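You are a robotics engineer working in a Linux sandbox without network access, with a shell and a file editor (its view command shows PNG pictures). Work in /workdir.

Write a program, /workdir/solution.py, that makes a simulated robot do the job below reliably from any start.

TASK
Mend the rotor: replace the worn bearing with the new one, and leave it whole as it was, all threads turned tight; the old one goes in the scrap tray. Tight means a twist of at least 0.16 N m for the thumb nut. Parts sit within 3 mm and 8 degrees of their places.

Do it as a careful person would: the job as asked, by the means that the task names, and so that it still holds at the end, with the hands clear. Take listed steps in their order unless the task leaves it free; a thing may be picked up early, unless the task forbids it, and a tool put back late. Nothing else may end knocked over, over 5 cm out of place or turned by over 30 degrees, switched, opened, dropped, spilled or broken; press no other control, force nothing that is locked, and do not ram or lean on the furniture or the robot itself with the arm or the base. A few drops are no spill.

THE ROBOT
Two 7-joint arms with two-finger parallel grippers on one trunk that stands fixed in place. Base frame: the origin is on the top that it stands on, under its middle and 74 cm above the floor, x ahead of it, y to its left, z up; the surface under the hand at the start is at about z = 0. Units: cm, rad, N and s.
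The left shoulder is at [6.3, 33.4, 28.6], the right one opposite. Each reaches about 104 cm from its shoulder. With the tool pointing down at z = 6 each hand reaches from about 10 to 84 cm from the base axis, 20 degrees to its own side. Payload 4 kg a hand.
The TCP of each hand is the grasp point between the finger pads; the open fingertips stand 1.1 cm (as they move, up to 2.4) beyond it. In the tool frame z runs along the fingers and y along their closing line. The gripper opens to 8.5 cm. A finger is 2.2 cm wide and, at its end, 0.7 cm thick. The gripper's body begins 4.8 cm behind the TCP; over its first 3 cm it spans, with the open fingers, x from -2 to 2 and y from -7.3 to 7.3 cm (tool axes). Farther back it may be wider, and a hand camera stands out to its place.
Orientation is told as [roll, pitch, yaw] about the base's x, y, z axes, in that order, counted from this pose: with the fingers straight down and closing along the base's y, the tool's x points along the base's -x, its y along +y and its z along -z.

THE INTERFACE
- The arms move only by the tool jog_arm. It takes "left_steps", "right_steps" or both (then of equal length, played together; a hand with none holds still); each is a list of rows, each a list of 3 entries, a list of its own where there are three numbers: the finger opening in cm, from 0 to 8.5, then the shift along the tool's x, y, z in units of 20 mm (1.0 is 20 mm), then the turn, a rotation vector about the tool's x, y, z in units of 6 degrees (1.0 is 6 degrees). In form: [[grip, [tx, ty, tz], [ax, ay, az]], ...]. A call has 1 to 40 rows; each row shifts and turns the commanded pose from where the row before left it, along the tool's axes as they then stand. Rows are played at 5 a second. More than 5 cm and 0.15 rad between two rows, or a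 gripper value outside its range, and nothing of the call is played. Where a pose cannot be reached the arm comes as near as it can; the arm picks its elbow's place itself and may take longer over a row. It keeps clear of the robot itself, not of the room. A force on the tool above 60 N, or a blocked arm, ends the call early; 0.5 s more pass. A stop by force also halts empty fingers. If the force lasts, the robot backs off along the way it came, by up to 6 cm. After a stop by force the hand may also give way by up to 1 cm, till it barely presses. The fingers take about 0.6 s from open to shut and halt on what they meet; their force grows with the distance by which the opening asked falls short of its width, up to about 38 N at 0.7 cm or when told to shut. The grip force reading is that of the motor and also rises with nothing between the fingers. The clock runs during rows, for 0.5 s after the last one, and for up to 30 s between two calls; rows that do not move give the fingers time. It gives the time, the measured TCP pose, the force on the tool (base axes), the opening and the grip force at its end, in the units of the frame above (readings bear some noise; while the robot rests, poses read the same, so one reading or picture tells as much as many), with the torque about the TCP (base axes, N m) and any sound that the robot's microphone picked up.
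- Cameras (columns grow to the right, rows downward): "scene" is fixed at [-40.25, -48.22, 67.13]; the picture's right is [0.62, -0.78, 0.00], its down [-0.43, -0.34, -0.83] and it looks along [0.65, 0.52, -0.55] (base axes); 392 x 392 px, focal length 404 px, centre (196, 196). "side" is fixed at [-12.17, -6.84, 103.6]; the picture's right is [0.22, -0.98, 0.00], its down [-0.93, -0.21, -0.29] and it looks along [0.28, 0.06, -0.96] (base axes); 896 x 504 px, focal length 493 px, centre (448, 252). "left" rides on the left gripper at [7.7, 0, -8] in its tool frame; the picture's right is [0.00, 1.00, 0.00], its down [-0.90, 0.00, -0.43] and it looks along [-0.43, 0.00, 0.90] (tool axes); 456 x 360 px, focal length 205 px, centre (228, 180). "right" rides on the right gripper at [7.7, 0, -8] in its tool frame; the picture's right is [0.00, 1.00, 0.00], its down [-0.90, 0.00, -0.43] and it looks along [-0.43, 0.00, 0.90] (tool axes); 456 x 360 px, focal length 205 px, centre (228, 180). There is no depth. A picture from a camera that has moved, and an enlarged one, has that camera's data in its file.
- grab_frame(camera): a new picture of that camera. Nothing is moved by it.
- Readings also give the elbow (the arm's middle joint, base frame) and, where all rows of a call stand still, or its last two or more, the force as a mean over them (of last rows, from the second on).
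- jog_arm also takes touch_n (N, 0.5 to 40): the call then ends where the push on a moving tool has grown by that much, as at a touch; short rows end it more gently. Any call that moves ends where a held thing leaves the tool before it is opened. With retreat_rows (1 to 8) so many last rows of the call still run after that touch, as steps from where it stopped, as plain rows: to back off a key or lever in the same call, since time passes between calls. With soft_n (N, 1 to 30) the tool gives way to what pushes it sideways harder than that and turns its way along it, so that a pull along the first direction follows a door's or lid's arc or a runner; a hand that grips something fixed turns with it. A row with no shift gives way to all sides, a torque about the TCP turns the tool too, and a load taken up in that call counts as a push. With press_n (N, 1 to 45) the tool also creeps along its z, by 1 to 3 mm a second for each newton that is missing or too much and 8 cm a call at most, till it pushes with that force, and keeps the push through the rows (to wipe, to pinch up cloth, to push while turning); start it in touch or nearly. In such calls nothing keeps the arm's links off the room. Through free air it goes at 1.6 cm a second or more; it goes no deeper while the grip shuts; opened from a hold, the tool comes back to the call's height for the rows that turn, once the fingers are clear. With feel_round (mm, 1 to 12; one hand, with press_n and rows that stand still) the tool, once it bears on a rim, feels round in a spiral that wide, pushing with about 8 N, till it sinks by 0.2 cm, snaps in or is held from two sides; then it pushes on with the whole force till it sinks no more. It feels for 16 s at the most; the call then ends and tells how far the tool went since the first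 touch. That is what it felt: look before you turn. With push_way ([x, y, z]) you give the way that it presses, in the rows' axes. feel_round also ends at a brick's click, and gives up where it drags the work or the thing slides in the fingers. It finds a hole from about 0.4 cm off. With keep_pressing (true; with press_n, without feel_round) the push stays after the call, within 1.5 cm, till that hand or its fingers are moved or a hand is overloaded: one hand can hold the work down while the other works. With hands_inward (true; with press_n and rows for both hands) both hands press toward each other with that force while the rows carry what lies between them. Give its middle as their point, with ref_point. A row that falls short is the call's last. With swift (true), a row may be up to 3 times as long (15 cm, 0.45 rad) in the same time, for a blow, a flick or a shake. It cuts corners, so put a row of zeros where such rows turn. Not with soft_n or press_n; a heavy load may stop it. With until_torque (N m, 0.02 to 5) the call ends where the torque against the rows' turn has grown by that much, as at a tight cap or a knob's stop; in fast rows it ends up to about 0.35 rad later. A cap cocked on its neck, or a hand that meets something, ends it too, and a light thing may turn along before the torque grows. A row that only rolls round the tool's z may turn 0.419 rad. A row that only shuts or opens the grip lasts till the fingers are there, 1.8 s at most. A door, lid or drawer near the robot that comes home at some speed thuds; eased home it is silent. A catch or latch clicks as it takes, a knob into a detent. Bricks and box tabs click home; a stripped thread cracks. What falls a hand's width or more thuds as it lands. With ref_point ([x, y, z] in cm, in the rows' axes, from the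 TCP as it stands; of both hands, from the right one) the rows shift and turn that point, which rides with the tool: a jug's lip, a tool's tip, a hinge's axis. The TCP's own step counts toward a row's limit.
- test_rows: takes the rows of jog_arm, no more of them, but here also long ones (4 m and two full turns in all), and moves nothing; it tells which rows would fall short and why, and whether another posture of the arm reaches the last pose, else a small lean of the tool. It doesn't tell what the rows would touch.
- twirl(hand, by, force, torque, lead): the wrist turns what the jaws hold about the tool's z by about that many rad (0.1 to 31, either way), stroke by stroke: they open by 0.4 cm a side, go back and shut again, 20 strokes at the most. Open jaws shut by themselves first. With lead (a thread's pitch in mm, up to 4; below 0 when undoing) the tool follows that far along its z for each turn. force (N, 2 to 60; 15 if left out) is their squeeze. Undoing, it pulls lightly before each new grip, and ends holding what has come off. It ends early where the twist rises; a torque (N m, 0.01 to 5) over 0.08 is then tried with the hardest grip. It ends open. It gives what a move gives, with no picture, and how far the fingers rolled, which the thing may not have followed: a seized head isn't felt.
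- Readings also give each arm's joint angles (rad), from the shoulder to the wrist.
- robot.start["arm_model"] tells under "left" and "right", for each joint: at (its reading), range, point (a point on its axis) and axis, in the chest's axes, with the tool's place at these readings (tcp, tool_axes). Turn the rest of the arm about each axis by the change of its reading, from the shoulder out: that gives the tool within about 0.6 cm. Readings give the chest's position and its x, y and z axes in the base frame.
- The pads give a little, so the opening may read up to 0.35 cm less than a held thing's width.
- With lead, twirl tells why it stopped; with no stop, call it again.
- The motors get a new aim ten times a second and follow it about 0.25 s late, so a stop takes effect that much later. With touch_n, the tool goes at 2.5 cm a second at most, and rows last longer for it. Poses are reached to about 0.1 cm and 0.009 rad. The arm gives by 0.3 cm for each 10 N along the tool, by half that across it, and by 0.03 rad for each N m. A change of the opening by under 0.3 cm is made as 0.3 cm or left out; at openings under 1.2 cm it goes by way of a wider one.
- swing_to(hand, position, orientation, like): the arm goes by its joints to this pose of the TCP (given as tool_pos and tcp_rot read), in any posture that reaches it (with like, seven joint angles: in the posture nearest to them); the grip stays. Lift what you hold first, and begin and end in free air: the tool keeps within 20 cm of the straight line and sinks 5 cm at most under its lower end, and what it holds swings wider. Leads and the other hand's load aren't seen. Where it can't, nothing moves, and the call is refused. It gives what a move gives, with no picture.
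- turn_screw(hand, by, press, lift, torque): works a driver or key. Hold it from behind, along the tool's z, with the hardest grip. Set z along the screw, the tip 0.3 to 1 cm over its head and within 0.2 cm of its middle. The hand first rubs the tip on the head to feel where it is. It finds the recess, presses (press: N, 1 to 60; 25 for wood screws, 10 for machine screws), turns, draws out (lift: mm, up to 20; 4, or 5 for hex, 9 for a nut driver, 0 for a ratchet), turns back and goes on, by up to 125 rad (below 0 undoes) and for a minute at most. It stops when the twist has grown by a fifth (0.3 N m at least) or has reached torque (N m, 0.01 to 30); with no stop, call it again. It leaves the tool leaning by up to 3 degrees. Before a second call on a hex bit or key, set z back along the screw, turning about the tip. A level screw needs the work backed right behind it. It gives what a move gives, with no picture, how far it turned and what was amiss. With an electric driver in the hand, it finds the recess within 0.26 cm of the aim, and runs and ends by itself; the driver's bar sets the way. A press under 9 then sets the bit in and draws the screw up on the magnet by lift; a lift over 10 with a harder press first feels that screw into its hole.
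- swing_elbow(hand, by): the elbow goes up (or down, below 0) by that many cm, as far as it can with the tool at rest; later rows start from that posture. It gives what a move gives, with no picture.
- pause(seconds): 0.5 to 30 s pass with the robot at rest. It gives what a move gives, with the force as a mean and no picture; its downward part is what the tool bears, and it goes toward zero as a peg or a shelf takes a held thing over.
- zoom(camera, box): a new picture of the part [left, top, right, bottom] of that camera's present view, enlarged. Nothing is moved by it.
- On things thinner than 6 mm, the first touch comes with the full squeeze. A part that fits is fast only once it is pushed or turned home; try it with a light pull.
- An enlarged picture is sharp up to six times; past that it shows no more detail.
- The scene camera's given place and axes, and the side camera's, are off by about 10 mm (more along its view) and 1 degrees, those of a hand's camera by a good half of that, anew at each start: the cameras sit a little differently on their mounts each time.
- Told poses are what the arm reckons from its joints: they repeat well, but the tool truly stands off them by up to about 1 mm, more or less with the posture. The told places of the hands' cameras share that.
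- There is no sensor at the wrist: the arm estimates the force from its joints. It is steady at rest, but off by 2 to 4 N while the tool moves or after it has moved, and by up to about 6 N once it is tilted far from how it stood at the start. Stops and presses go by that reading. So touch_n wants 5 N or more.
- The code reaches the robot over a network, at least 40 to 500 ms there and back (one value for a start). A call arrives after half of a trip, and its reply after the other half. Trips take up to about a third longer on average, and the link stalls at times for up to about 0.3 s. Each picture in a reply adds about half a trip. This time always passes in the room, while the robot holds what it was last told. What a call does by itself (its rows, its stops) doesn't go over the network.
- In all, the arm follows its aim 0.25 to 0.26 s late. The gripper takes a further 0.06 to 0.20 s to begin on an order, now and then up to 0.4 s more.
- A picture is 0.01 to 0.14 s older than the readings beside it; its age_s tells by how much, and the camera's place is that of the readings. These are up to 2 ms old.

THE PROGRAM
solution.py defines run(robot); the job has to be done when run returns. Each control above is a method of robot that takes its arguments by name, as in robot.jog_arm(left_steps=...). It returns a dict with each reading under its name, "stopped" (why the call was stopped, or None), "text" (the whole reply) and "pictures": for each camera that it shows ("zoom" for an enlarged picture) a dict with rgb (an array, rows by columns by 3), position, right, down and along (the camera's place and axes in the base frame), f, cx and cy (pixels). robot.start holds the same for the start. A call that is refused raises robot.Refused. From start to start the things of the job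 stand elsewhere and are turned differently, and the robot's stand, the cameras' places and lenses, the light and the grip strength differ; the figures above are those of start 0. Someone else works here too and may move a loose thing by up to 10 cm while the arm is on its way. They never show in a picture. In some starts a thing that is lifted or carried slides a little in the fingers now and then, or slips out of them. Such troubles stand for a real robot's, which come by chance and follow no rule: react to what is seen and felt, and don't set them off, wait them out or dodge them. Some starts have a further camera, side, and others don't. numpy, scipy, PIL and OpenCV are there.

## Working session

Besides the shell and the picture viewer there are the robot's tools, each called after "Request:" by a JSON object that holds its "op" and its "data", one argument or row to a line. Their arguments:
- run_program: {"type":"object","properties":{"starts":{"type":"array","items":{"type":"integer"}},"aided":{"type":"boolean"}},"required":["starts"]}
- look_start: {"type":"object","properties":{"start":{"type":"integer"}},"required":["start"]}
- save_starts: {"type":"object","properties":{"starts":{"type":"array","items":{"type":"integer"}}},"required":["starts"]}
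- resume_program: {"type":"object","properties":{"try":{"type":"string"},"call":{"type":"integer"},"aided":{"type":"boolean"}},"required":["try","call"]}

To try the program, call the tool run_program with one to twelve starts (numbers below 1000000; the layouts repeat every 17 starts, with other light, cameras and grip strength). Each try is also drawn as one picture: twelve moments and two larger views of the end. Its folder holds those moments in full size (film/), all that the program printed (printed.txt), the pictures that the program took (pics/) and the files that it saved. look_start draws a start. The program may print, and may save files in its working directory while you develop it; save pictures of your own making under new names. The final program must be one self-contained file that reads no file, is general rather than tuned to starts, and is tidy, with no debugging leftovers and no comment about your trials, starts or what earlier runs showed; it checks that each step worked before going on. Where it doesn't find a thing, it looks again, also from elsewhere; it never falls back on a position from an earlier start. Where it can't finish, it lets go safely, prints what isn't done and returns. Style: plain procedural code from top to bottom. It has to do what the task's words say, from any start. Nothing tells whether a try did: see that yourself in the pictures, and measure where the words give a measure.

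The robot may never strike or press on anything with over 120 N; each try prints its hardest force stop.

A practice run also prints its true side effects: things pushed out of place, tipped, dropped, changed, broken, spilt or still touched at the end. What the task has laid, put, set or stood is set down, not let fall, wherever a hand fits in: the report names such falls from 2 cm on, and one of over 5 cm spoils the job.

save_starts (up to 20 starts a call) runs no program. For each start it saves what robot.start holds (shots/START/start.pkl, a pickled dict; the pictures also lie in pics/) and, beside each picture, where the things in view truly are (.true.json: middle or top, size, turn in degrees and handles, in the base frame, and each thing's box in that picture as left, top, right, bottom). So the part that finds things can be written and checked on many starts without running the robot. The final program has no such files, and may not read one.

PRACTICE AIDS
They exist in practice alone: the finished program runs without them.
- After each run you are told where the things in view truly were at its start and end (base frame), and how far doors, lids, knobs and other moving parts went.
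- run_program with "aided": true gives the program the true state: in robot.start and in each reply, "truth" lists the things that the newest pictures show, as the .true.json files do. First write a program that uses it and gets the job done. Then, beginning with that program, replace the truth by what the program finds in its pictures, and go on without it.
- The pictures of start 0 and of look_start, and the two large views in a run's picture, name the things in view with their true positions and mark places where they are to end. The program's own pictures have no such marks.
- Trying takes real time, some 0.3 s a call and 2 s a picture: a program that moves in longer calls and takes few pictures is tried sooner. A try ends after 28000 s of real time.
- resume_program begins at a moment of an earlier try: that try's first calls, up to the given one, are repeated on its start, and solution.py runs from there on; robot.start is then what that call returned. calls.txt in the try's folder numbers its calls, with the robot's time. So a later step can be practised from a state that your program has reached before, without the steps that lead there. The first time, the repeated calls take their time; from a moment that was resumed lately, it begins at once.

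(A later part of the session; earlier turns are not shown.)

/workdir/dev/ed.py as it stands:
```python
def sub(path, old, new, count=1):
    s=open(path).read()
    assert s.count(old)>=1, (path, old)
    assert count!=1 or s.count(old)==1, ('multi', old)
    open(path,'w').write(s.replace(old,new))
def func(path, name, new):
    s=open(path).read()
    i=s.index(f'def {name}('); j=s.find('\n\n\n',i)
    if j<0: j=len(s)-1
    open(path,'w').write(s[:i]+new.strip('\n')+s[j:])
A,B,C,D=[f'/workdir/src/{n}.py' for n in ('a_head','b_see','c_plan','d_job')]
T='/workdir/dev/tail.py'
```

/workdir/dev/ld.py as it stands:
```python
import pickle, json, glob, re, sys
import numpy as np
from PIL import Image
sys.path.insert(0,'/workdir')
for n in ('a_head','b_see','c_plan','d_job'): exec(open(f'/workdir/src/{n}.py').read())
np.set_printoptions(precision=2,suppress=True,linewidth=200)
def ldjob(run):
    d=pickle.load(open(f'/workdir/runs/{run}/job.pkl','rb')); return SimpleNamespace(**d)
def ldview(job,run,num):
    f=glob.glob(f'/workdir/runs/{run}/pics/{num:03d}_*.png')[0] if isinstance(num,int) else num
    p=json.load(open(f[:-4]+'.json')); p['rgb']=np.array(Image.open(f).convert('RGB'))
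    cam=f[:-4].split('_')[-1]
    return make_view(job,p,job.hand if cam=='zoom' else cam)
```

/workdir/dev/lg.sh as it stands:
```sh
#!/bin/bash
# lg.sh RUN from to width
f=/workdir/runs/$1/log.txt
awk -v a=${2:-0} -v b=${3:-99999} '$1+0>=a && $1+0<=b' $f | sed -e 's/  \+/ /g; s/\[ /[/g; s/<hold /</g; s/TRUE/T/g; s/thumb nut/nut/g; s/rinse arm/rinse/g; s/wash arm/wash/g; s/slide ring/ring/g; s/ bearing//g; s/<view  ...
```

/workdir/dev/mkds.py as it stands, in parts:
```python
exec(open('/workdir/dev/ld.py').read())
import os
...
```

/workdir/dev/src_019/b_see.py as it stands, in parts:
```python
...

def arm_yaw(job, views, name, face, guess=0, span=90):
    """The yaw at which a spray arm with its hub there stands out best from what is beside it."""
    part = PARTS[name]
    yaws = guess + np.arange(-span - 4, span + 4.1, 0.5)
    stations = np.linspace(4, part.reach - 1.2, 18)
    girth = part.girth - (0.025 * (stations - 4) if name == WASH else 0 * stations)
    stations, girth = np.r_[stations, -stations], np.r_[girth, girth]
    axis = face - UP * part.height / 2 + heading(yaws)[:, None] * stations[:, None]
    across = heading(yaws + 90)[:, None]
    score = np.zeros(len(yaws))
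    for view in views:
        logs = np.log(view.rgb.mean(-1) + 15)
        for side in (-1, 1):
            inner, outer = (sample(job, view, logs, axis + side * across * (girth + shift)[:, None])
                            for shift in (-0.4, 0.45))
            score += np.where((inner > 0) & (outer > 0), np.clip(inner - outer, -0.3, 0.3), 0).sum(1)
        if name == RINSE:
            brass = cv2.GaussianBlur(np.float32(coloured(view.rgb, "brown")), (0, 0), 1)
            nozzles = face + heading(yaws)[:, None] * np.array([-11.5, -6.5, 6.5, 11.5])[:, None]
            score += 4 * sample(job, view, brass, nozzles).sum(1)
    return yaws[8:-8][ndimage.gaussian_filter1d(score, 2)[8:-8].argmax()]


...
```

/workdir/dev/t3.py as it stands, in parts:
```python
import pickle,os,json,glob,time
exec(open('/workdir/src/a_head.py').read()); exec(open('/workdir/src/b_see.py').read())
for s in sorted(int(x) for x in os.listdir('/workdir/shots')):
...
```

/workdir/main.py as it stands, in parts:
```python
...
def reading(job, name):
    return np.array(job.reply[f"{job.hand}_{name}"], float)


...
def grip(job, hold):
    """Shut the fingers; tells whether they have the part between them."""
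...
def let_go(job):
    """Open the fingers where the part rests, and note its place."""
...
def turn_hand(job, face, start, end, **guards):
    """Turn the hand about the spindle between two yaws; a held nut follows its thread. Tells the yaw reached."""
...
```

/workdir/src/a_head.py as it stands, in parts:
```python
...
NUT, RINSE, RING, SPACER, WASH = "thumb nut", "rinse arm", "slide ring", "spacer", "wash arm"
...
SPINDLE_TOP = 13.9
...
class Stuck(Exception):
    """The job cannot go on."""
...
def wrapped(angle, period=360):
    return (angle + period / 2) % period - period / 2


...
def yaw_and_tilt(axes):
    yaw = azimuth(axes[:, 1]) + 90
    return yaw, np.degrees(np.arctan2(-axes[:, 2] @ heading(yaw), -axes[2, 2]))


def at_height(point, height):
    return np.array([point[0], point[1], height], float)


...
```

Request:
{"op": "run_program", "data": {
  "starts": [88,72,51,80],
  "aided": true
}}

```text
start 88: the program ran to its end; ended at 266 s after 216 calls; force stops 0; side effects: none; picture: runs/023_start88/film.png
truly, at the start (base frame, cm): new bearing middle [33.2, -32.7, 0.6], turned -62.0 degrees; wash arm middle [10.5, -24.9, 6.0], turned -45.0 degrees; spacer middle [10.5, -24.9, 8.3], turned -45.0 degrees; slide ring middle [10.5, -24.9, 9.7], turned -45.0 degrees; rinse arm middle [10.5, -24.9, 11.3], turned -20.0 degrees; thumb nut middle [10.5, -24.9, 13.1], turned -45.0 degrees; scrap tray top [16.9, -10.1, 0.4], turned 177.0 degrees; leaflet middle [43.7, -6.2, 13.3], turned -51.0 degrees; lid middle [74.5, -31.6, 10.6], turned -39.0 degrees
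truly, at the end (base frame, cm): new bearing middle [33.2, -32.7, 0.6], turned -62.0 degrees; wash arm middle [10.5, -24.9, 6.0], turned -45.0 degrees; spacer middle [10.5, -24.9, 8.3], turned -45.0 degrees; slide ring middle [10.5, -24.9, 9.7], turned -45.0 degrees; rinse arm middle [10.5, -24.9, 11.3], turned -20.0 degrees; thumb nut middle [10.5, -24.9, 13.1], turned -45.0 degrees; scrap tray top [16.9, -10.1, 0.4], turned 177.0 degrees; scrap tray middle [16.9, -10.1, 1.3], turned 177.0 degrees; leaflet middle [43.7, -6.2, 13.3], turned -51.0 degrees
lag  46.2 spring   0.0 
NIP 0  5 Mz -0.16 -0.18 -0.14 -0.14 twist  0.00 lag  44.4 spring   0.0 
NIP 0  6 Mz  0.14  0.16  0.25  0.23 twist  0.02 lag  42.7 spring   0.0 
NIP 0  7 Mz  0.23  0.19 -0.05 -0.09 twist  0.04 lag  45.4 spring   0.0 
NIP 0  8 Mz -0.09 -0.07 -0.02 -0.05 twist  0.03 lag  41.0 spring  -0.0 
NIP 0  9 Mz -0.05 -0.05  0.18  0.11 twist  0.07 lag  44.6 spring   0.0 -26.0
NIP 0 10 Mz  0.11  0.08  0.17 -0.06 twist  0.23 lag  52.2 spring   9.0 -34.0
NIP 0 11 Mz -0.06 -0.04  0.19 -0.18 twist  0.37 lag  50.9 spring  10.0 -41.0
NIP 0 12 Mz -0.02  0.14  0.18  0.08 twist  0.10 lag  54.2 spring  11.0 -45.0
NIP 0 13 Mz  0.08 -0.06  0.16 -0.04 twist  0.20 lag  51.9 spring   9.0 -45.0
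NIP 0 14 Mz -0.04 -0.03  0.62  0.00 twist  0.62 lag  67.5 spring  26.0 -45.0
NIP 0 15 Mz  0.00 -0.04  0.41  0.23 twist  0.18 lag  57.6 spring  11.5 -45.0
NIP 0 16 Mz  0.23  0.04  0.08  0.15 twist -0.07 lag  53.2 spring   8.5 -45.0
NIP 0 17 Mz  0.15  0.00  0.60  0.13 twist  0.47 lag  59.4 spring  17.0 -45.0
NIP 0 18 Mz  0.11  0.08  0.43  0.03 twist  0.40 lag  49.2 spring   9.0 -45.0
NIP 1  0 Mz  0.20  0.21  0.18  0.18 twist  0.00 lag  46.6 spring   0.0 
NIP 1  1 Mz  0.18 -0.05 -0.11 -0.16 twist  0.05 lag  49.7 spring   0.0 
NIP 1  2 Mz -0.16 -0.12 -0.13 -0.02 twist -0.11 lag  45.3 spring  -0.5 
NIP 1  3 Mz  0.03 -0.01 -0.02  0.06 twist -0.08 lag  44.7 spring   0.5 
NIP 1  4 Mz  0.06  0.05 -0.03  0.06 twist -0.09 lag  51.4 spring   7.0 
NIP 1  5 Mz  0.06 -0.10 -0.03 -0.05 twist  0.02 lag  51.0 spring   9.0 
NIP 1  6 Mz -0.05  0.16  0.17  0.02 twist  0.15 lag  50.6 spring   1.0 
NIP 1  7 Mz  0.02  0.11  0.05 -0.10 twist  0.15 lag  45.3 spring   0.0 
NIP 1  8 Mz -0.10 -0.05 -0.10 -0.14 twist  0.04 lag  46.9 spring  -1.0 
NIP 1  9 Mz -0.08 -0.12  0.39 -0.05 twist  0.44 lag  54.7 spring   9.0 -25.0
NIP 1 10 Mz -0.05  0.00  0.38  0.09 twist  0.29 lag  53.4 spring   8.0 -32.0
NIP 1 11 Mz  0.09  0.06  0.35 -0.01 twist  0.36 lag  60.0 spring  14.5 -40.0
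NIP 1 12 Mz -0.01  0.02  0.43  0.09 twist  0.34 lag  61.6 spring  -0.0 -45.0
NIP 1 13 Mz  0.09  0.08  0.21  0.12 twist  0.09 lag  53.2 spring   7.9 -45.0
NIP 1 14 Mz  0.12  0.05  0.32 -0.07 twist  0.39 lag  67.9 spring  -0.5 -45.0
NIP 1 15 Mz -0.16 -0.06  0.35  0.05 twist  0.30 lag  53.7 spring  10.0 -45.0
NIP 1 16 Mz  0.05 -0.17  0.18  0.01 twist  0.17 lag  59.4 spring  -0.0 -45.0
NIP 1 17 Mz  0.01 -0.03  0.64  0.08 twist  0.56 lag  71.0 spring  27.0 -45.0
NIP 1 18 Mz  0.08 -0.05  0.57  0.17 twist  0.40 lag  67.6 spring  17.5 -45.0

start 72: the program ran to its end; ended at 268 s after 210 calls; force stops 0; side effects: none; picture: runs/023_start72/film.png
truly, at the start (base frame, cm): new bearing middle [5.0, -15.3, 0.6], turned -54.0 degrees; wash arm middle [9.8, -5.0, 6.0], turned -90.0 degrees; slide ring middle [9.8, -5.0, 9.7], turned -90.0 degrees; rinse arm middle [9.8, -5.0, 11.3], turned -65.0 degrees; thumb nut middle [9.8, -5.0, 13.1], turned -90.0 degrees; scrap tray top [21.3, 28.0, 0.4], turned -79.0 degrees; leaflet middle [48.3, -3.0, 13.3], turned -90.0 degrees; scrap tray middle [21.3, 28.0, 1.3], turned -79.0 degrees
truly, at the end (base frame, cm): new bearing middle [5.0, -15.3, 0.6], turned -54.0 degrees; wash arm middle [9.8, -5.0, 6.0], turned -90.0 degrees; spacer middle [9.8, -5.0, 8.3], turned -90.0 degrees; slide ring middle [9.8, -5.0, 9.7], turned -90.0 degrees; rinse arm middle [9.8, -5.0, 11.3], turned -65.0 degrees; thumb nut middle [9.8, -5.0, 13.1], turned -90.0 degrees; leaflet middle [48.3, -3.0, 13.3], turned -90.0 degrees; scrap tray middle [21.3, 28.0, 1.3], turned -79.0 degrees
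lag   0.7 spring   0.0 
NIP 0  5 Mz  0.00  0.04 -0.08 -0.09 twist  0.01 lag   1.3 spring   1.0 
NIP 0  6 Mz -0.09 -0.02  0.21  0.24 twist -0.03 lag  -3.1 spring   0.0 
NIP 0  7 Mz  0.24  0.26  0.09  0.05 twist  0.04 lag  -1.5 spring   1.0 
NIP 0  8 Mz  0.05  0.09  0.02 -0.05 twist  0.07 lag  -2.8 spring   0.0 
NIP 0  9 Mz -0.05 -0.06 -0.06 -0.04 twist -0.02 lag  -1.2 spring  -0.0 -70.0
NIP 0 10 Mz -0.04 -0.05  0.11 -0.09 twist  0.20 lag   5.4 spring   0.0 -77.0
NIP 0 11 Mz -0.09 -0.11  0.30 -0.01 twist  0.31 lag   6.0 spring  -2.0 -85.0
NIP 0 12 Mz -0.01 -0.01  0.57  0.07 twist  0.50 lag  17.7 spring  19.0 -90.0
NIP 0 13 Mz  0.07  0.08  0.64  0.05 twist  0.59 lag  15.3 spring  18.0 -90.0
NIP 0 14 Mz  0.05  0.06  0.23 -0.26 twist  0.49 lag   3.9 spring   8.0 -90.0
NIP 0 15 Mz -0.26 -0.27  0.14 -0.10 twist  0.24 lag   3.6 spring   8.0 -90.0
NIP 0 16 Mz -0.10 -0.12  0.75 -0.01 twist  0.76 lag  20.2 spring  26.0 -90.0
NIP 0 17 Mz -0.01  0.01  0.52 -0.02 twist  0.54 lag  14.8 spring  18.0 -90.0
NIP 0 18 Mz -0.02 -0.03  0.50  0.18 twist  0.32 lag   6.4 spring   9.0 -90.0
NIP 1  0 Mz  0.05  0.03  0.13  0.12 twist  0.01 lag  -5.0 spring   0.0 
NIP 1  1 Mz  0.12  0.16  0.15  0.14 twist  0.01 lag  -6.3 spring   0.0 
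NIP 1  2 Mz  0.14  0.17  0.01  0.02 twist -0.01 lag  -6.7 spring   0.0 
NIP 1  3 Mz  0.02  0.03  0.05  0.03 twist  0.02 lag  -3.1 spring   0.0 
NIP 1  4 Mz  0.03 -0.01 -0.02 -0.05 twist  0.03 lag  -4.5 spring   0.0 
NIP 1  5 Mz -0.05 -0.01  0.15  0.04 twist  0.11 lag  -5.8 spring   2.0 
NIP 1  6 Mz  0.04  0.04  0.01 -0.01 twist  0.02 lag   0.8 spring   5.0 
NIP 1  7 Mz -0.01  0.02 -0.06 -0.13 twist  0.07 lag  -4.6 spring   0.0 
NIP 1  8 Mz -0.13 -0.08  0.04  0.01 twist  0.03 lag  -1.0 spring   0.0 
NIP 1  9 Mz  0.01  0.05 -0.08 -0.20 twist  0.12 lag   4.7 spring   9.0 -71.0
NIP 1 10 Mz -0.20 -0.10  0.00 -0.21 twist  0.21 lag   2.3 spring   9.0 -79.0
NIP 1 11 Mz -0.21 -0.16  0.12 -0.10 twist  0.22 lag   7.9 spring   0.0 -86.0
NIP 1 12 Mz -0.10 -0.03  0.11 -0.14 twist  0.25 lag   9.5 spring  14.0 -90.0
NIP 1 13 Mz -0.20 -0.23  0.12 -0.13 twist  0.25 lag   7.4 spring   0.0 -90.0
NIP 1 14 Mz -0.13 -0.14  0.70 -0.07 twist  0.77 lag  21.0 spring  25.0 -90.0
NIP 1 15 Mz -0.07 -0.07  0.51 -0.02 twist  0.53 lag  11.6 spring  14.0 -90.0
NIP 1 16 Mz -0.02 -0.02  0.37  0.08 twist  0.29 lag  10.1 spring  16.0 -90.0
NIP 1 17 Mz  0.08  0.07  0.44  0.01 twist  0.43 lag  11.7 spring  18.0 -90.0
NIP 1 18 Mz  0.01 -0.02  0.60 -0.01 twist  0.61 lag  16.3 spring  18.0 -90.0

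start 51: the program ran to its end; ended at 257 s after 210 calls; force stops 0; side effects: none; picture: runs/023_start51/film.png
truly, at the start (base frame, cm): new bearing middle [7.6, -20.1, 0.6], turned -156.0 degrees; wash arm middle [9.8, -5.0, 6.0], turned -90.0 degrees; spacer middle [9.8, -5.0, 8.3], turned -90.0 degrees; slide ring middle [9.8, -5.0, 9.7], turned -90.0 degrees; rinse arm middle [9.8, -5.0, 11.3], turned -65.0 degrees; thumb nut middle [9.8, -5.0, 13.1], turned -90.0 degrees; scrap tray top [24.9, 25.9, 0.4], turned -76.0 degrees; leaflet middle [47.8, 3.0, 13.3], turned -95.0 degrees; lid middle [50.3, -55.0, 10.6], turned -84.0 degrees; scrap tray middle [24.9, 25.9, 1.3], turned -76.0 degrees; soda crystals tub middle [50.3, -55.0, 5.4], turned -84.0 degrees
truly, at the end (base frame, cm): new bearing middle [7.6, -20.1, 0.6], turned -156.0 degrees; wash arm middle [9.8, -5.0, 6.0], turned -90.0 degrees; spacer middle [9.8, -5.0, 8.3], turned -90.0 degrees; slide ring middle [9.8, -5.0, 9.7], turned -90.0 degrees; rinse arm middle [9.8, -5.0, 11.3], turned -65.0 degrees; thumb nut middle [9.8, -5.0, 13.1], turned -90.0 degrees; scrap tray top [24.9, 25.9, 0.4], turned -76.0 degrees; scrap tray middle [24.9, 25.9, 1.3], turned -76.0 degrees; leaflet middle [47.8, 3.0, 13.3], turned -95.0 degrees
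lag  -1.2 spring   0.0 
NIP 0  5 Mz -0.05 -0.04  0.09  0.08 twist  0.01 lag   0.4 spring   0.0 
NIP 0  6 Mz  0.08  0.07  0.03  0.06 twist -0.03 lag   1.1 spring   0.0 
NIP 0  7 Mz  0.06  0.03  0.02  0.01 twist  0.01 lag   0.7 spring  -1.0 
NIP 0  8 Mz  0.01  0.04  0.05  0.06 twist -0.01 lag   2.3 spring   0.0 
NIP 0  9 Mz  0.06  0.07  0.12  0.03 twist  0.09 lag   2.0 spring  -2.0 -70.0
NIP 0 10 Mz  0.03  0.02  0.24  0.03 twist  0.21 lag   5.6 spring   9.0 -78.0
NIP 0 11 Mz  0.03  0.02  0.35  0.07 twist  0.28 lag   9.2 spring   9.0 -85.0
NIP 0 12 Mz  0.07  0.06  0.77  0.03 twist  0.74 lag  17.8 spring  19.0 -90.0
NIP 0 13 Mz  0.03  0.11  0.52  0.01 twist  0.51 lag  16.5 spring  16.0 -90.0
NIP 0 14 Mz  0.01  0.02  0.31  0.06 twist  0.25 lag   9.1 spring   8.0 -90.0
NIP 0 15 Mz  0.06  0.05  0.16  0.01 twist  0.15 lag   7.7 spring   9.0 -90.0
NIP 0 16 Mz  0.01 -0.01  0.88  0.14 twist  0.74 lag  21.3 spring  17.0 -90.0
NIP 0 17 Mz  0.14  0.20  0.46  0.09 twist  0.37 lag   9.0 spring   8.0 -90.0
NIP 0 18 Mz  0.09  0.10  0.23  0.00 twist  0.23 lag  13.6 spring  10.0 -90.0
NIP 1  0 Mz  0.09  0.09  0.08  0.05 twist  0.03 lag   0.2 spring   0.0 
NIP 1  1 Mz  0.05  0.06  0.03  0.02 twist  0.01 lag   1.8 spring   0.0 
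NIP 1  2 Mz  0.02  0.02  0.04  0.07 twist -0.03 lag   0.4 spring   0.0 
NIP 1  3 Mz  0.07  0.04  0.08  0.09 twist -0.01 lag   4.1 spring   9.0 
NIP 1  4 Mz  0.09  0.11  0.03  0.03 twist  0.00 lag   2.7 spring   0.0 
NIP 1  5 Mz  0.03  0.00  0.10  0.08 twist  0.02 lag   0.3 spring  -0.0 
NIP 1  6 Mz  0.08  0.09  0.16  0.14 twist  0.02 lag   1.9 spring   0.0 
NIP 1  7 Mz  0.14  0.13  0.12  0.11 twist  0.01 lag   2.6 spring  -1.0 
NIP 1  8 Mz  0.11  0.11  0.09  0.10 twist -0.01 lag   2.2 spring  -2.0 
NIP 1  9 Mz  0.10  0.10  0.23  0.13 twist  0.10 lag   5.8 spring   9.0 -70.0
NIP 1 10 Mz  0.13  0.11  0.30  0.10 twist  0.20 lag   6.4 spring   9.0 -77.0
NIP 1 11 Mz  0.10  0.11  0.37  0.10 twist  0.27 lag  11.1 spring   9.0 -84.0
NIP 1 12 Mz  0.10  0.09  0.31  0.02 twist  0.29 lag   8.7 spring   8.0 -85.0
NIP 1 13 Mz  0.06  0.05  0.29  0.07 twist  0.22 lag   6.5 spring  10.0 -89.0
NIP 1 14 Mz  0.07  0.04  0.77  0.13 twist  0.64 lag  23.1 spring  26.0 -90.0
NIP 1 15 Mz  0.13  0.15  0.51  0.07 twist  0.44 lag  10.8 spring   8.0 -90.0
NIP 1 16 Mz  0.07  0.05  0.39  0.10 twist  0.29 lag   9.2 spring   8.0 -90.0
NIP 1 17 Mz  0.10  0.10  0.38  0.01 twist  0.37 lag  12.8 spring  11.0 -90.0
NIP 1 18 Mz  0.01  0.00  0.42 -0.07 twist  0.49 lag  20.4 spring  20.0 -90.0

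start 80: the program ran to its end; ended at 273 s after 242 calls; force stops 0; side effects: none; picture: runs/023_start80/film.png
truly, at the start (base frame, cm): new bearing middle [3.5, -8.3, 0.6], turned 48.0 degrees; wash arm middle [3.4, 17.8, 6.0], turned -135.0 degrees; slide ring middle [3.4, 17.8, 9.7], turned -146.0 degrees; rinse arm middle [3.4, 17.8, 11.3], turned -133.0 degrees; thumb nut middle [3.4, 17.8, 13.1], turned -135.0 degrees; scrap tray top [31.6, 32.6, 0.4], turned -149.0 degrees; leaflet middle [36.5, 1.2, 13.3], turned -147.0 degrees; scrap tray middle [31.6, 32.6, 1.3], turned -149.0 degrees
truly, at the end (base frame, cm): new bearing middle [3.5, -8.3, 0.6], turned 48.0 degrees; wash arm middle [3.4, 17.8, 6.0], turned -135.0 degrees; spacer middle [3.4, 17.8, 8.3], turned -135.0 degrees; slide ring middle [3.4, 17.8, 9.7], turned -146.0 degrees; rinse arm middle [3.4, 17.8, 11.3], turned -133.0 degrees; thumb nut middle [3.4, 17.8, 13.1], turned -135.0 degrees; scrap tray top [31.6, 32.6, 0.4], turned -149.0 degrees; scrap tray middle [31.6, 32.6, 1.3], turned -149.0 degrees; leaflet middle [36.5, 1.2, 13.3], turned -147.0 degrees
.0 
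NIP 0  5 Mz  0.05  0.00  0.01 -0.02 twist  0.03 lag   3.5 spring  -0.0 
NIP 0  6 Mz -0.02 -0.02  0.01  0.04 twist -0.03 lag   1.2 spring  -2.0 
NIP 0  7 Mz  0.04  0.04 -0.02 -0.04 twist  0.02 lag   1.8 spring  -0.0 
NIP 0  8 Mz -0.04 -0.03  0.06  0.03 twist  0.03 lag  -3.6 spring   0.0 
NIP 0  9 Mz  0.03  0.04  0.12  0.00 twist  0.12 lag   5.0 spring  -0.0 -114.0
NIP 0 10 Mz  0.00  0.00  0.17  0.03 twist  0.14 lag   4.7 spring  -0.0 -122.0
NIP 0 11 Mz  0.03  0.03  0.34  0.09 twist  0.25 lag  12.3 spring  11.0 -129.0
NIP 0 12 Mz  0.09  0.08  0.59  0.05 twist  0.54 lag  16.9 spring  17.0 -135.0
NIP 0 13 Mz  0.05 -0.01  0.77  0.01 twist  0.76 lag  19.6 spring  18.0 -135.0
NIP 0 14 Mz  0.01 -0.02  0.60  0.10 twist  0.50 lag  15.2 spring  17.0 -135.0
NIP 0 15 Mz  0.10  0.11  0.31  0.00 twist  0.31 lag   8.8 spring   9.0 -135.0
NIP 0 16 Mz  0.00 -0.01  0.82  0.05 twist  0.77 lag  24.4 spring  28.0 -135.0
NIP 0 17 Mz  0.05  0.06  0.76 -0.03 twist  0.79 lag  26.0 spring  26.0 -135.0
NIP 0 18 Mz  0.09  0.02  0.31 -0.01 twist  0.32 lag  10.4 spring   8.0 -135.0
NIP 1  0 Mz  0.03  0.01  0.01 -0.01 twist  0.02 lag  -0.6 spring   0.0 
NIP 1  1 Mz -0.01 -0.05 -0.03 -0.04 twist  0.01 lag  -2.0 spring   0.0 
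NIP 1  2 Mz -0.04 -0.03  0.02  0.00 twist  0.02 lag  -2.3 spring   0.0 
NIP 1  3 Mz  0.00 -0.02  0.13  0.13 twist  0.00 lag  -1.7 spring   0.0 
NIP 1  4 Mz  0.13  0.12  0.11  0.11 twist  0.00 lag  -0.1 spring   0.0 
NIP 1  5 Mz  0.11  0.08  0.01 -0.06 twist  0.07 lag  -0.5 spring   0.0 
NIP 1  6 Mz -0.06 -0.08  0.08  0.03 twist  0.05 lag   0.2 spring   0.0 
NIP 1  7 Mz  0.03  0.03 -0.02  0.00 twist -0.02 lag   1.8 spring   0.0 
NIP 1  8 Mz  0.00 -0.04  0.09  0.06 twist  0.03 lag   3.4 spring   0.0 
NIP 1  9 Mz  0.25  0.25  0.21  0.14 twist  0.07 lag   3.4 spring   9.0 -114.0
NIP 1 10 Mz  0.14  0.25  0.35  0.09 twist  0.26 lag  10.0 spring   0.0 -122.0
NIP 1 11 Mz  0.09  0.25  0.44  0.14 twist  0.30 lag   4.7 spring  -0.0 -130.0
NIP 1 12 Mz  0.14  0.20  0.60  0.13 twist  0.47 lag  13.3 spring  19.0 -135.0
NIP 1 13 Mz  0.13  0.17  0.49  0.13 twist  0.36 lag   8.9 spring  11.0 -135.0
NIP 1 14 Mz  0.13  0.09  0.96  0.08 twist  0.88 lag  27.5 spring  24.0 -135.0
NIP 1 15 Mz  0.08  0.09  0.75  0.03 twist  0.72 lag  21.2 spring  25.0 -135.0
NIP 1 16 Mz  0.03  0.00  0.47  0.05 twist  0.42 lag   6.8 spring   0.0 -135.0
NIP 1 17 Mz  0.05  0.06  0.37  0.01 twist  0.36 lag   8.4 spring   8.0 -135.0
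NIP 1 18 Mz  0.01 -0.02  0.94  0.05 twist  0.89 lag  30.0 spring  32.0 -135.0
```

```bash
cd /workdir; python3 - <<'E'
import sys; sys.path.insert(0,'/workdir/dev')
from ed import *
func(D,'tighten_nut','''
def tighten_nut(job):
    """Run the nut down, then nip it up until it is felt to bear a firm twist.

    The torque reading shifts whenever the arm moves, so it takes several nips to be sure.
    """
    hold, (first, last) = job.holds[NUT], job.stroke
    face = at_height(job.spindle, job.places[NUT].face[2])
    yaw = (first + last) / 2 + wrapped(yaw_and_tilt(job.axes)[0] - (first + last) / 2)
    turns, nips, firmness = 0, 0, 0
    while turns < job.nut_turns + 2:
        if yaw < first + 8:
            yaw = turn_hand(job, face, yaw, last)
        if not grip(job, hold):
            raise Stuck("the nut can't be gripped")
        goal = yaw - 8 if nips else first
        guards = {} if nips else {"until_torque": float(np.clip(reading(job, "grasp_force") / 100, 0.22, 0.35))}
        reached = turn_hand(job, face, yaw, goal, still=2, **guards)
        face[2] = max(face[2], SPINDLE_TOP)
        turns, yaw, twist = turns + (yaw - reached) / 360, reached, reading(job, "moment")[2]
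        let_go(job)
        twist -= reading(job, "moment")[2]
        firmness = max(firmness + twist - 0.12, 0)
        if firmness > 0.8:
            return
        nips = 4 if twist > 0.18 or reached != goal else max(nips - 1, 0)
    raise Stuck("the nut isn't felt to be tight")
''')
E
for r in runs/01[5-9]_*; do b=$(basename $r); grep -q find_again $r/log.txt || continue; echo "== $b"; dev/lg.sh $b 0 9999 150 | grep -v "approach\|choose_hold\|take(\|let_go\|turn_hand\|arm_yaw\|elbow" | awk '/EXPERIMENT/{exit} {a[NR]=$0} /find_again\(\)/{print "  " a[NR-3] "\n  " a[NR-2] "\n  " a[NR-1]; n=4; next} n>0{print "     " $0; n--}' | cut -c1-150 | head -24; done 2>&1 | head -230
```

```text
== 015_start12
   458.5 #270 pick(worn)
   469.2 #277 grip(<worn t-30 a0 s0>) -> True p=[3.68 17.26 6.19] F=[-0.5 1.3 2] M=[-0.46 -0.17 0.05] w=4.21 g=31.1 T [3.5, 17.8, 4.1] yaw -135.0
   471.4 #278 !! jog_arm ['stopped in row 8 (right hand): the held thing left the tool; ']
      473.2 #279 pick(worn)
      483.9 #287 grip(<worn t-30 a0 s0>) -> True p=[3.68 17.23 6.15] F=[-0.1 2.1 1.3] M=[-0.39 -0.08 0.15] w=4.16 g=30.4 T [3.5, 17.9, 4.1] yaw -128.0
      486.6 #288 end pick -> True 
      486.6 #288 scrap()
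== 016_start2
   339.6 #234 pick(wash)
   348.3 #242 grip(<wash t0 a-3.8 s0>) -> True p=[9.83 -8.8 7.5 ] F=[-0.1 0.5 0.6] M=[-0.04 0.08 -0.11] w=3.33 g=34.7 T [9.9, -5.0, 6.0] yaw -90.0
   349.9 #243 !! jog_arm ['stopped in row 6 (left hand): the held thing left the tool; ']
      351.4 #244 pick(wash)
      360.5 #253 grip(<wash t0 a-3.8 s0>) -> True p=[9.87 -8.8 7.5 ] F=[-1.6 0.9 1.4] M=[-0.09 -0.06 -0.04] w=3.33 g=34.9 T [9.8, -5.0, 6.0] yaw -90.0
      363.2 #254 end pick -> True 
      363.2 #254 lay_aside()
== 016_start20
   954.9 #584 mount()
   959.1 #587 !! jog_arm ['stopped in row 14 (left hand): the arm was blocked; ']
   961.1 #589 !! jog_arm ['heard: thud', 'stopped in row 5 (left hand): the held thing left the tool; ']
      962.6 #590 locate(wash, [[3.07 -11.29 21.09]], 23.08)
      966.9 #595 find_face(wash, [3.07 -11.29 2.6 ], 13) -> [-3.52 -9.14 2.6 ] T [-3.5, -9.2, 1.3] yaw 121.0
      966.9 #595 pick(wash)
      974.3 #601 find_face(wash, [-3.52 -9.14 2.6 ], 1.50) -> [-3.53 -9.25 2.6 ] T [-3.5, -9.2, 1.3] yaw 121.0
== 017_start54
  1186.8 #690 find_face(rinse, [42.49 -36.96 2], 1.50) -> [42.45 -36.94 2] 
  1193.3 #694 grip(<rinse t-30 a0 s202>) -> True p=[41.95 -36.41 2.96] F=[-1.7 -1.7 1.4] M=[0.1 -0.28 0.26] w=3.36 g=35.7 
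  1195.2 #695 !! jog_arm ['stopped in row 5 (left hand): the held thing left the tool; ']
     1196.7 #696 locate(rinse, [[42.45 -36.94 14.61]], -249.93)
     1201.1 #701 find_face(rinse, [42.45 -36.94 2], 13) -> [41.42 -37.43 2] 
     1201.1 #701 pick(rinse)
     1205.4 #706 find_face(rinse, [41.42 -37.43 2], 1.50) -> [41.4 -37.37 2] 
== 017_start59
   273.6 #204 end pick -> True 
   273.6 #204 lay_aside()
   276.2 #206 !! jog_arm ['heard: thud', 'stopped in row 8 (left hand): the held thing left the tool; ']
      277.4 #207 locate(rinse, [[32.43 -18.95 18.78]], -86.61)
      279.3 #211 find_face(rinse, [32.43 -18.95 2], 13) -> [27.44 -15.95 2] 
      279.3 #211 pick(rinse)
      282.3 #216 find_face(rinse, [27.44 -15.95 2], 1.50) -> [27.44 -15.92 2] 
== 017_start64
   319.9 #238 pick(wash)
   329.4 #246 grip(<wash t0 a4.8 s180>) -> True p=[9.81 4.7 7.53] F=[-0.8 -1.7 0.6] M=[0.24 -0.02 0.2 ] w=3.25 g=31.9 
   331.1 #247 !! jog_arm ['stopped in row 7 (left hand): the held thing left the tool; ']
      332.5 #248 pick(wash)
      340.1 #257 grip(<wash t0 a4.8 s180>) -> True p=[9.79 4.73 7.44] F=[0.8 0.3 0.3] M=[-0.06 0.16 0.29] w=3.25 g=31.8 
      341.8 #258 !! jog_arm ['stopped in row 6 (left hand): the force on the tool passed its limit at 60 N (the readings are from after the stop); ']
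      345.2 #260 lower(7.48) -> 0.92 p=[9.73 4.99 8.4 ] F=[0.1 0.5 -0.3] M=[0.1 0.13 0.23] w=3.25 g=31.9 
   346.3 #261 pick(wash)
   354.1 #270 grip(<wash t0 a4.8 s180>) -> True p=[9.77 4.92 8.4 ] F=[2.4 -0.7 0] M=[-0.08 0.31 0.16] w=3.25 g=32.2 
   355.3 #271 !! jog_arm ['stopped in row 4 (left hand): the held thing left the tool; ']
      356.6 #272 pick(wash)
      364.6 #281 grip(<wash t0 a4.8 s180>) -> True p=[9.76 4.65 7.48] F=[2.2 -0.5 0] M=[0.17 0.37 0.09] w=3.25 g=31.6 
      367.3 #282 end pick -> True 
      367.3 #282 lay_aside()
   509.2 #390 find_face(ring, [29.89 -26.14 0.8 ], 1.50) -> [29.93 -26.22 0.8 ] 
   513.7 #393 grip(<ring t0 a0 s0>) -> True p=[29.91 -26.23 2.39] F=[0.4 -0.6 0.4] M=[0.03 0.09 0.22] w=3.99 g=32.3 
   515.2 #394 !! jog_arm ['stopped in row 5 (left hand): the held thing left the tool; ']
      516.6 #395 locate(ring, [[29.83 -26.21 11.36]], -44.78)
      519.7 #400 find_face(ring, [29.83 -26.21 0.8 ], 13) -> [29.56 -26.28 0.8 ] 
      519.7 #400 pick(ring)
      522.3 #405 find_face(ring, [29.56 -26.28 0.8 ], 1.50) -> [29.51 -26.32 0.8 ] 
== 017_start71
   792.6 #471 find_face(wash, [42.3 -36.93 2.6 ], 1.50) -> [42.49 -37.26 2.6 ] 
   798.4 #475 grip(<wash t-18 a3.6 s0>) -> True p=[40.53 -33.73 3.04] F=[-1.5 1.1 3.2] M=[-0.04 0.01 -0.17] w=3.36 g=38.9 
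   800.4 #476 !! jog_arm ['stopped in row 6 (left hand): the held thing left the tool; ']
      801.9 #477 locate(wash, [[42.6 -37.22 19.2 ]], -60.52)
      805.1 #481 find_face(wash, [42.6 -37.22 2.6 ], 13) 
      809.0 #485 find_face(wash, [42.6 -37.22 2.6 ], 13) 
      813.8 #491 find_face(wash, [34.27 -28.9 2.6 ], 22) -> [28.67 -11.75 2.6 ] 
== 018_start2
   370.2 #248 pick(wash)
   378.2 #256 grip(<wash t0 a-3.8 s180>) -> True p=[9.79 -8.85 7.48] F=[0.3 1.9 -0.3] M=[-0.3 0.3 0.03] w=3.33 g=35.0 T [9.8, -5.0, 6.0] yaw -90.0
   382.3 #257 !! jog_arm ['stopped in row 18 (left hand): the held thing left the tool; ']
      383.7 #258 pick(wash)
      391.8 #267 grip(<wash t0 a-3.8 s180>) -> True p=[9.83 -8.86 7.53] F=[-1.5 1.2 0.2] M=[-0.08 -0.11 -0.15] w=3.33 g=35.0 T [9.9, -5.0, 6.0] yaw -9
      397.6 #268 end pick -> True 
      397.6 #268 lay_aside()
== 019_start75
   302.3 #217 grip(<ring t0 a0 s0>) -> True p=[9.81 5. 11.63] F=[0.1 -0.2 0.1] M=[-0.01 0.21 -0.04] w=4.0 g=36.8 
   306.3 #218 end pick -> True 
   306.3 #218 lay_aside()
      311.9 #223 locate(ring, [[-2.19 15.04 4.01]], 60.08)
      317.7 #228 find_face(ring, [-2.19 15.04 0.8 ], 13) -> [-1.04 14.09 0.8 ] 
      317.7 #228 pick(ring)
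      321.6 #233 find_face(ring, [-1.04 14.09 0.8 ], 1.50) -> [-1.09 14.13 0.8 ] 
```

```bash
cd /workdir; dev/lg.sh 017_start52 0 9999 170 | grep "nut_is_free\|undo_nut\|!!" | head -20; cat > /tmp/t.py <<'E'
exec(open('/workdir/dev/ld.py').read())
import inspect
src=open('/workdir/src/b_see.py').read()
i=src.index('def arm_yaw'); s=src[i:src.index('\n\n\n',i)].replace('def arm_yaw','def arm_score').replace("return yaws[8:-8][ndimage.gaussian_filter1d(score, 2)[8:-8].argmax()]","return ndimage.gaussian_filter1d(score, 2)[8:-8].max()")
exec(s)
job=ldjob('019_start81')
for n in (370,376,380,385,389,395,399,403,409,416,420):
    v=ldview(job,'019_start81',n)
    print(n,[round(arm_score(job,[v],nm,np.array(f)),1) for nm,f in ((WASH,(9.85,0,7.3)),(RINSE,(21.8,2.1,2)),(WASH,(-9.2,-2.2,2.6)),(WASH,(44.2,-18.5,2.6)),(WASH,(11.8,20.1,2.6)),(RINSE,(11.8,20.1,2.)),(RINSE,(-9.2,-2.2,2.)))])
E
python3 /tmp/t.py
```

```text
 132.0 #122 undo_nut()
 147.7 #131 nut_is_free() -> False p=[9.8 -5.04 14.92] F=[-2.7 -0.8 -0.9] M=[0.54 0.02 0.15] w=3.29 g=37.9 
 161.5 #137 nut_is_free() -> False p=[9.8 -5.05 15.05] F=[-3.4 -0.9 0.5] M=[0.29 -0.13 0] w=3.36 g=37.6 
 174.7 #143 nut_is_free() -> False p=[9.79 -5.04 15.12] F=[-3.3 1.3 0.1] M=[-0.05 -0.1 -0.03] w=3.36 g=37.8 
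 188.2 #149 nut_is_free() -> False p=[9.8 -5.02 15.21] F=[-3.4 -0.6 -0.3] M=[0.19 -0.29 0.04] w=3.29 g=37.4 
 201.2 #155 nut_is_free() -> False p=[9.81 -5.04 15.31] F=[-2.8 0.2 -0.8] M=[0.23 0.14 0] w=3.36 g=37.9 
 214.6 #161 nut_is_free() -> False p=[9.8 -5.02 15.38] F=[-3.4 -0.1 -0.9] M=[0.25 -0.04 0.02] w=3.36 g=37.9 
 227.9 #167 nut_is_free() -> False p=[9.78 -5.04 15.49] F=[-3. -1. -1.8] M=[0.41 0.01 0.02] w=3.29 g=37.2 
 241.4 #173 nut_is_free() -> False p=[9.75 -5.06 15.58] F=[-1.7 -0.9 -1.2] M=[0. 0.15 0] w=3.36 g=38.0 
 254.5 #179 nut_is_free() -> False p=[9.79 -5.03 15.68] F=[-2.9 -0.3 -0.6] M=[0.33 -0.23 0.07] w=3.36 g=37.4 
 268.0 #185 nut_is_free() -> True p=[9.93 -5.04 16.97] F=[-0.6 -0.6 -1.3] M=[0.15 -0.17 -0.12] w=3.29 g=37.9 
 268.0 #185 end undo_nut -> True 
 581.8 #416 nut_is_free() -> True p=[9.9 -4.94 17.12] F=[0.7 0.4 -1.4] M=[0.09 0.06 -0.03] w=3.29 g=37.6 
 600.1 #425 nut_is_free() -> True p=[9.85 -4.97 17.08] F=[0.3 -1. -0.9] M=[0.19 0.03 -0.04] w=3.29 g=37.3 
 615.8 #433 nut_is_free() -> True p=[9.88 -4.97 16.96] F=[0.1 -1.6 -1.4] M=[0.42 -0.06 0.07] w=3.29 g=38.0 
 631.7 #441 nut_is_free() -> True p=[9.86 -4.91 16.94] F=[-0.2 0.4 -2.1] M=[0.01 -0.04 -0.14] w=3.29 g=38.0 
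 680.0 #473 nut_is_free() -> False p=[9.85 -4.95 15.55] F=[-2.5 0.5 -1.3] M=[0.04 -0.09 0.15] w=3.29 g=37.8 
 752.1 #497 !! jog_arm ['stopped in row 4 (left hand): the torque grew by the amount asked; ']
 815.4 #527 !! jog_arm ['stopped in row 16 (left hand): the torque grew by the amount asked; ']
370 [np.float64(16.3), np.float64(28.2), np.float64(5.0), np.float64(6.0), np.float64(4.3), np.float64(6.4), np.float64(4.3)]
376 [np.float64(18.8), np.float64(26.2), np.float64(7.3), np.float64(5.8), np.float64(4.6), np.float64(6.3), np.float64(4.2)]
380 [np.float64(7.1), np.float64(21.1), np.float64(0.8), np.float64(3.7), np.float64(2.4), np.float64(2.1), np.float64(0.6)]
385 [np.float64(2.7), np.float64(9.9), np.float64(0.0), np.float64(4.0), np.float64(1.1), np.float64(1.2), np.float64(0.0)]
389 [np.float64(9.6), np.float64(17.5), np.float64(5.8), np.float64(3.0), np.float64(0.2), np.float64(0.0), np.float64(5.2)]
395 [np.float64(16.4), np.float64(25.6), np.float64(6.8), np.float64(4.6), np.float64(3.6), np.float64(6.2), np.float64(3.6)]
399 [np.float64(16.6), np.float64(25.4), np.float64(5.2), np.float64(0.0), np.float64(6.6), np.float64(6.1), np.float64(5.6)]
403 [np.float64(18.1), np.float64(26.3), np.float64(6.9), np.float64(3.0), np.float64(4.2), np.float64(7.4), np.float64(5.2)]
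409 [np.float64(17.9), np.float64(15.9), np.float64(4.9), np.float64(0.0), np.float64(4.9), np.float64(7.5), np.float64(5.1)]
416 [np.float64(16.9), np.float64(19.4), np.float64(5.1), np.float64(1.4), np.float64(8.1), np.float64(7.7), np.float64(4.5)]
420 [np.float64(10.4), np.float64(11.4), np.float64(7.2), np.float64(1.1), np.float64(4.4), np.float64(3.6), np.float64(9.0)]
```

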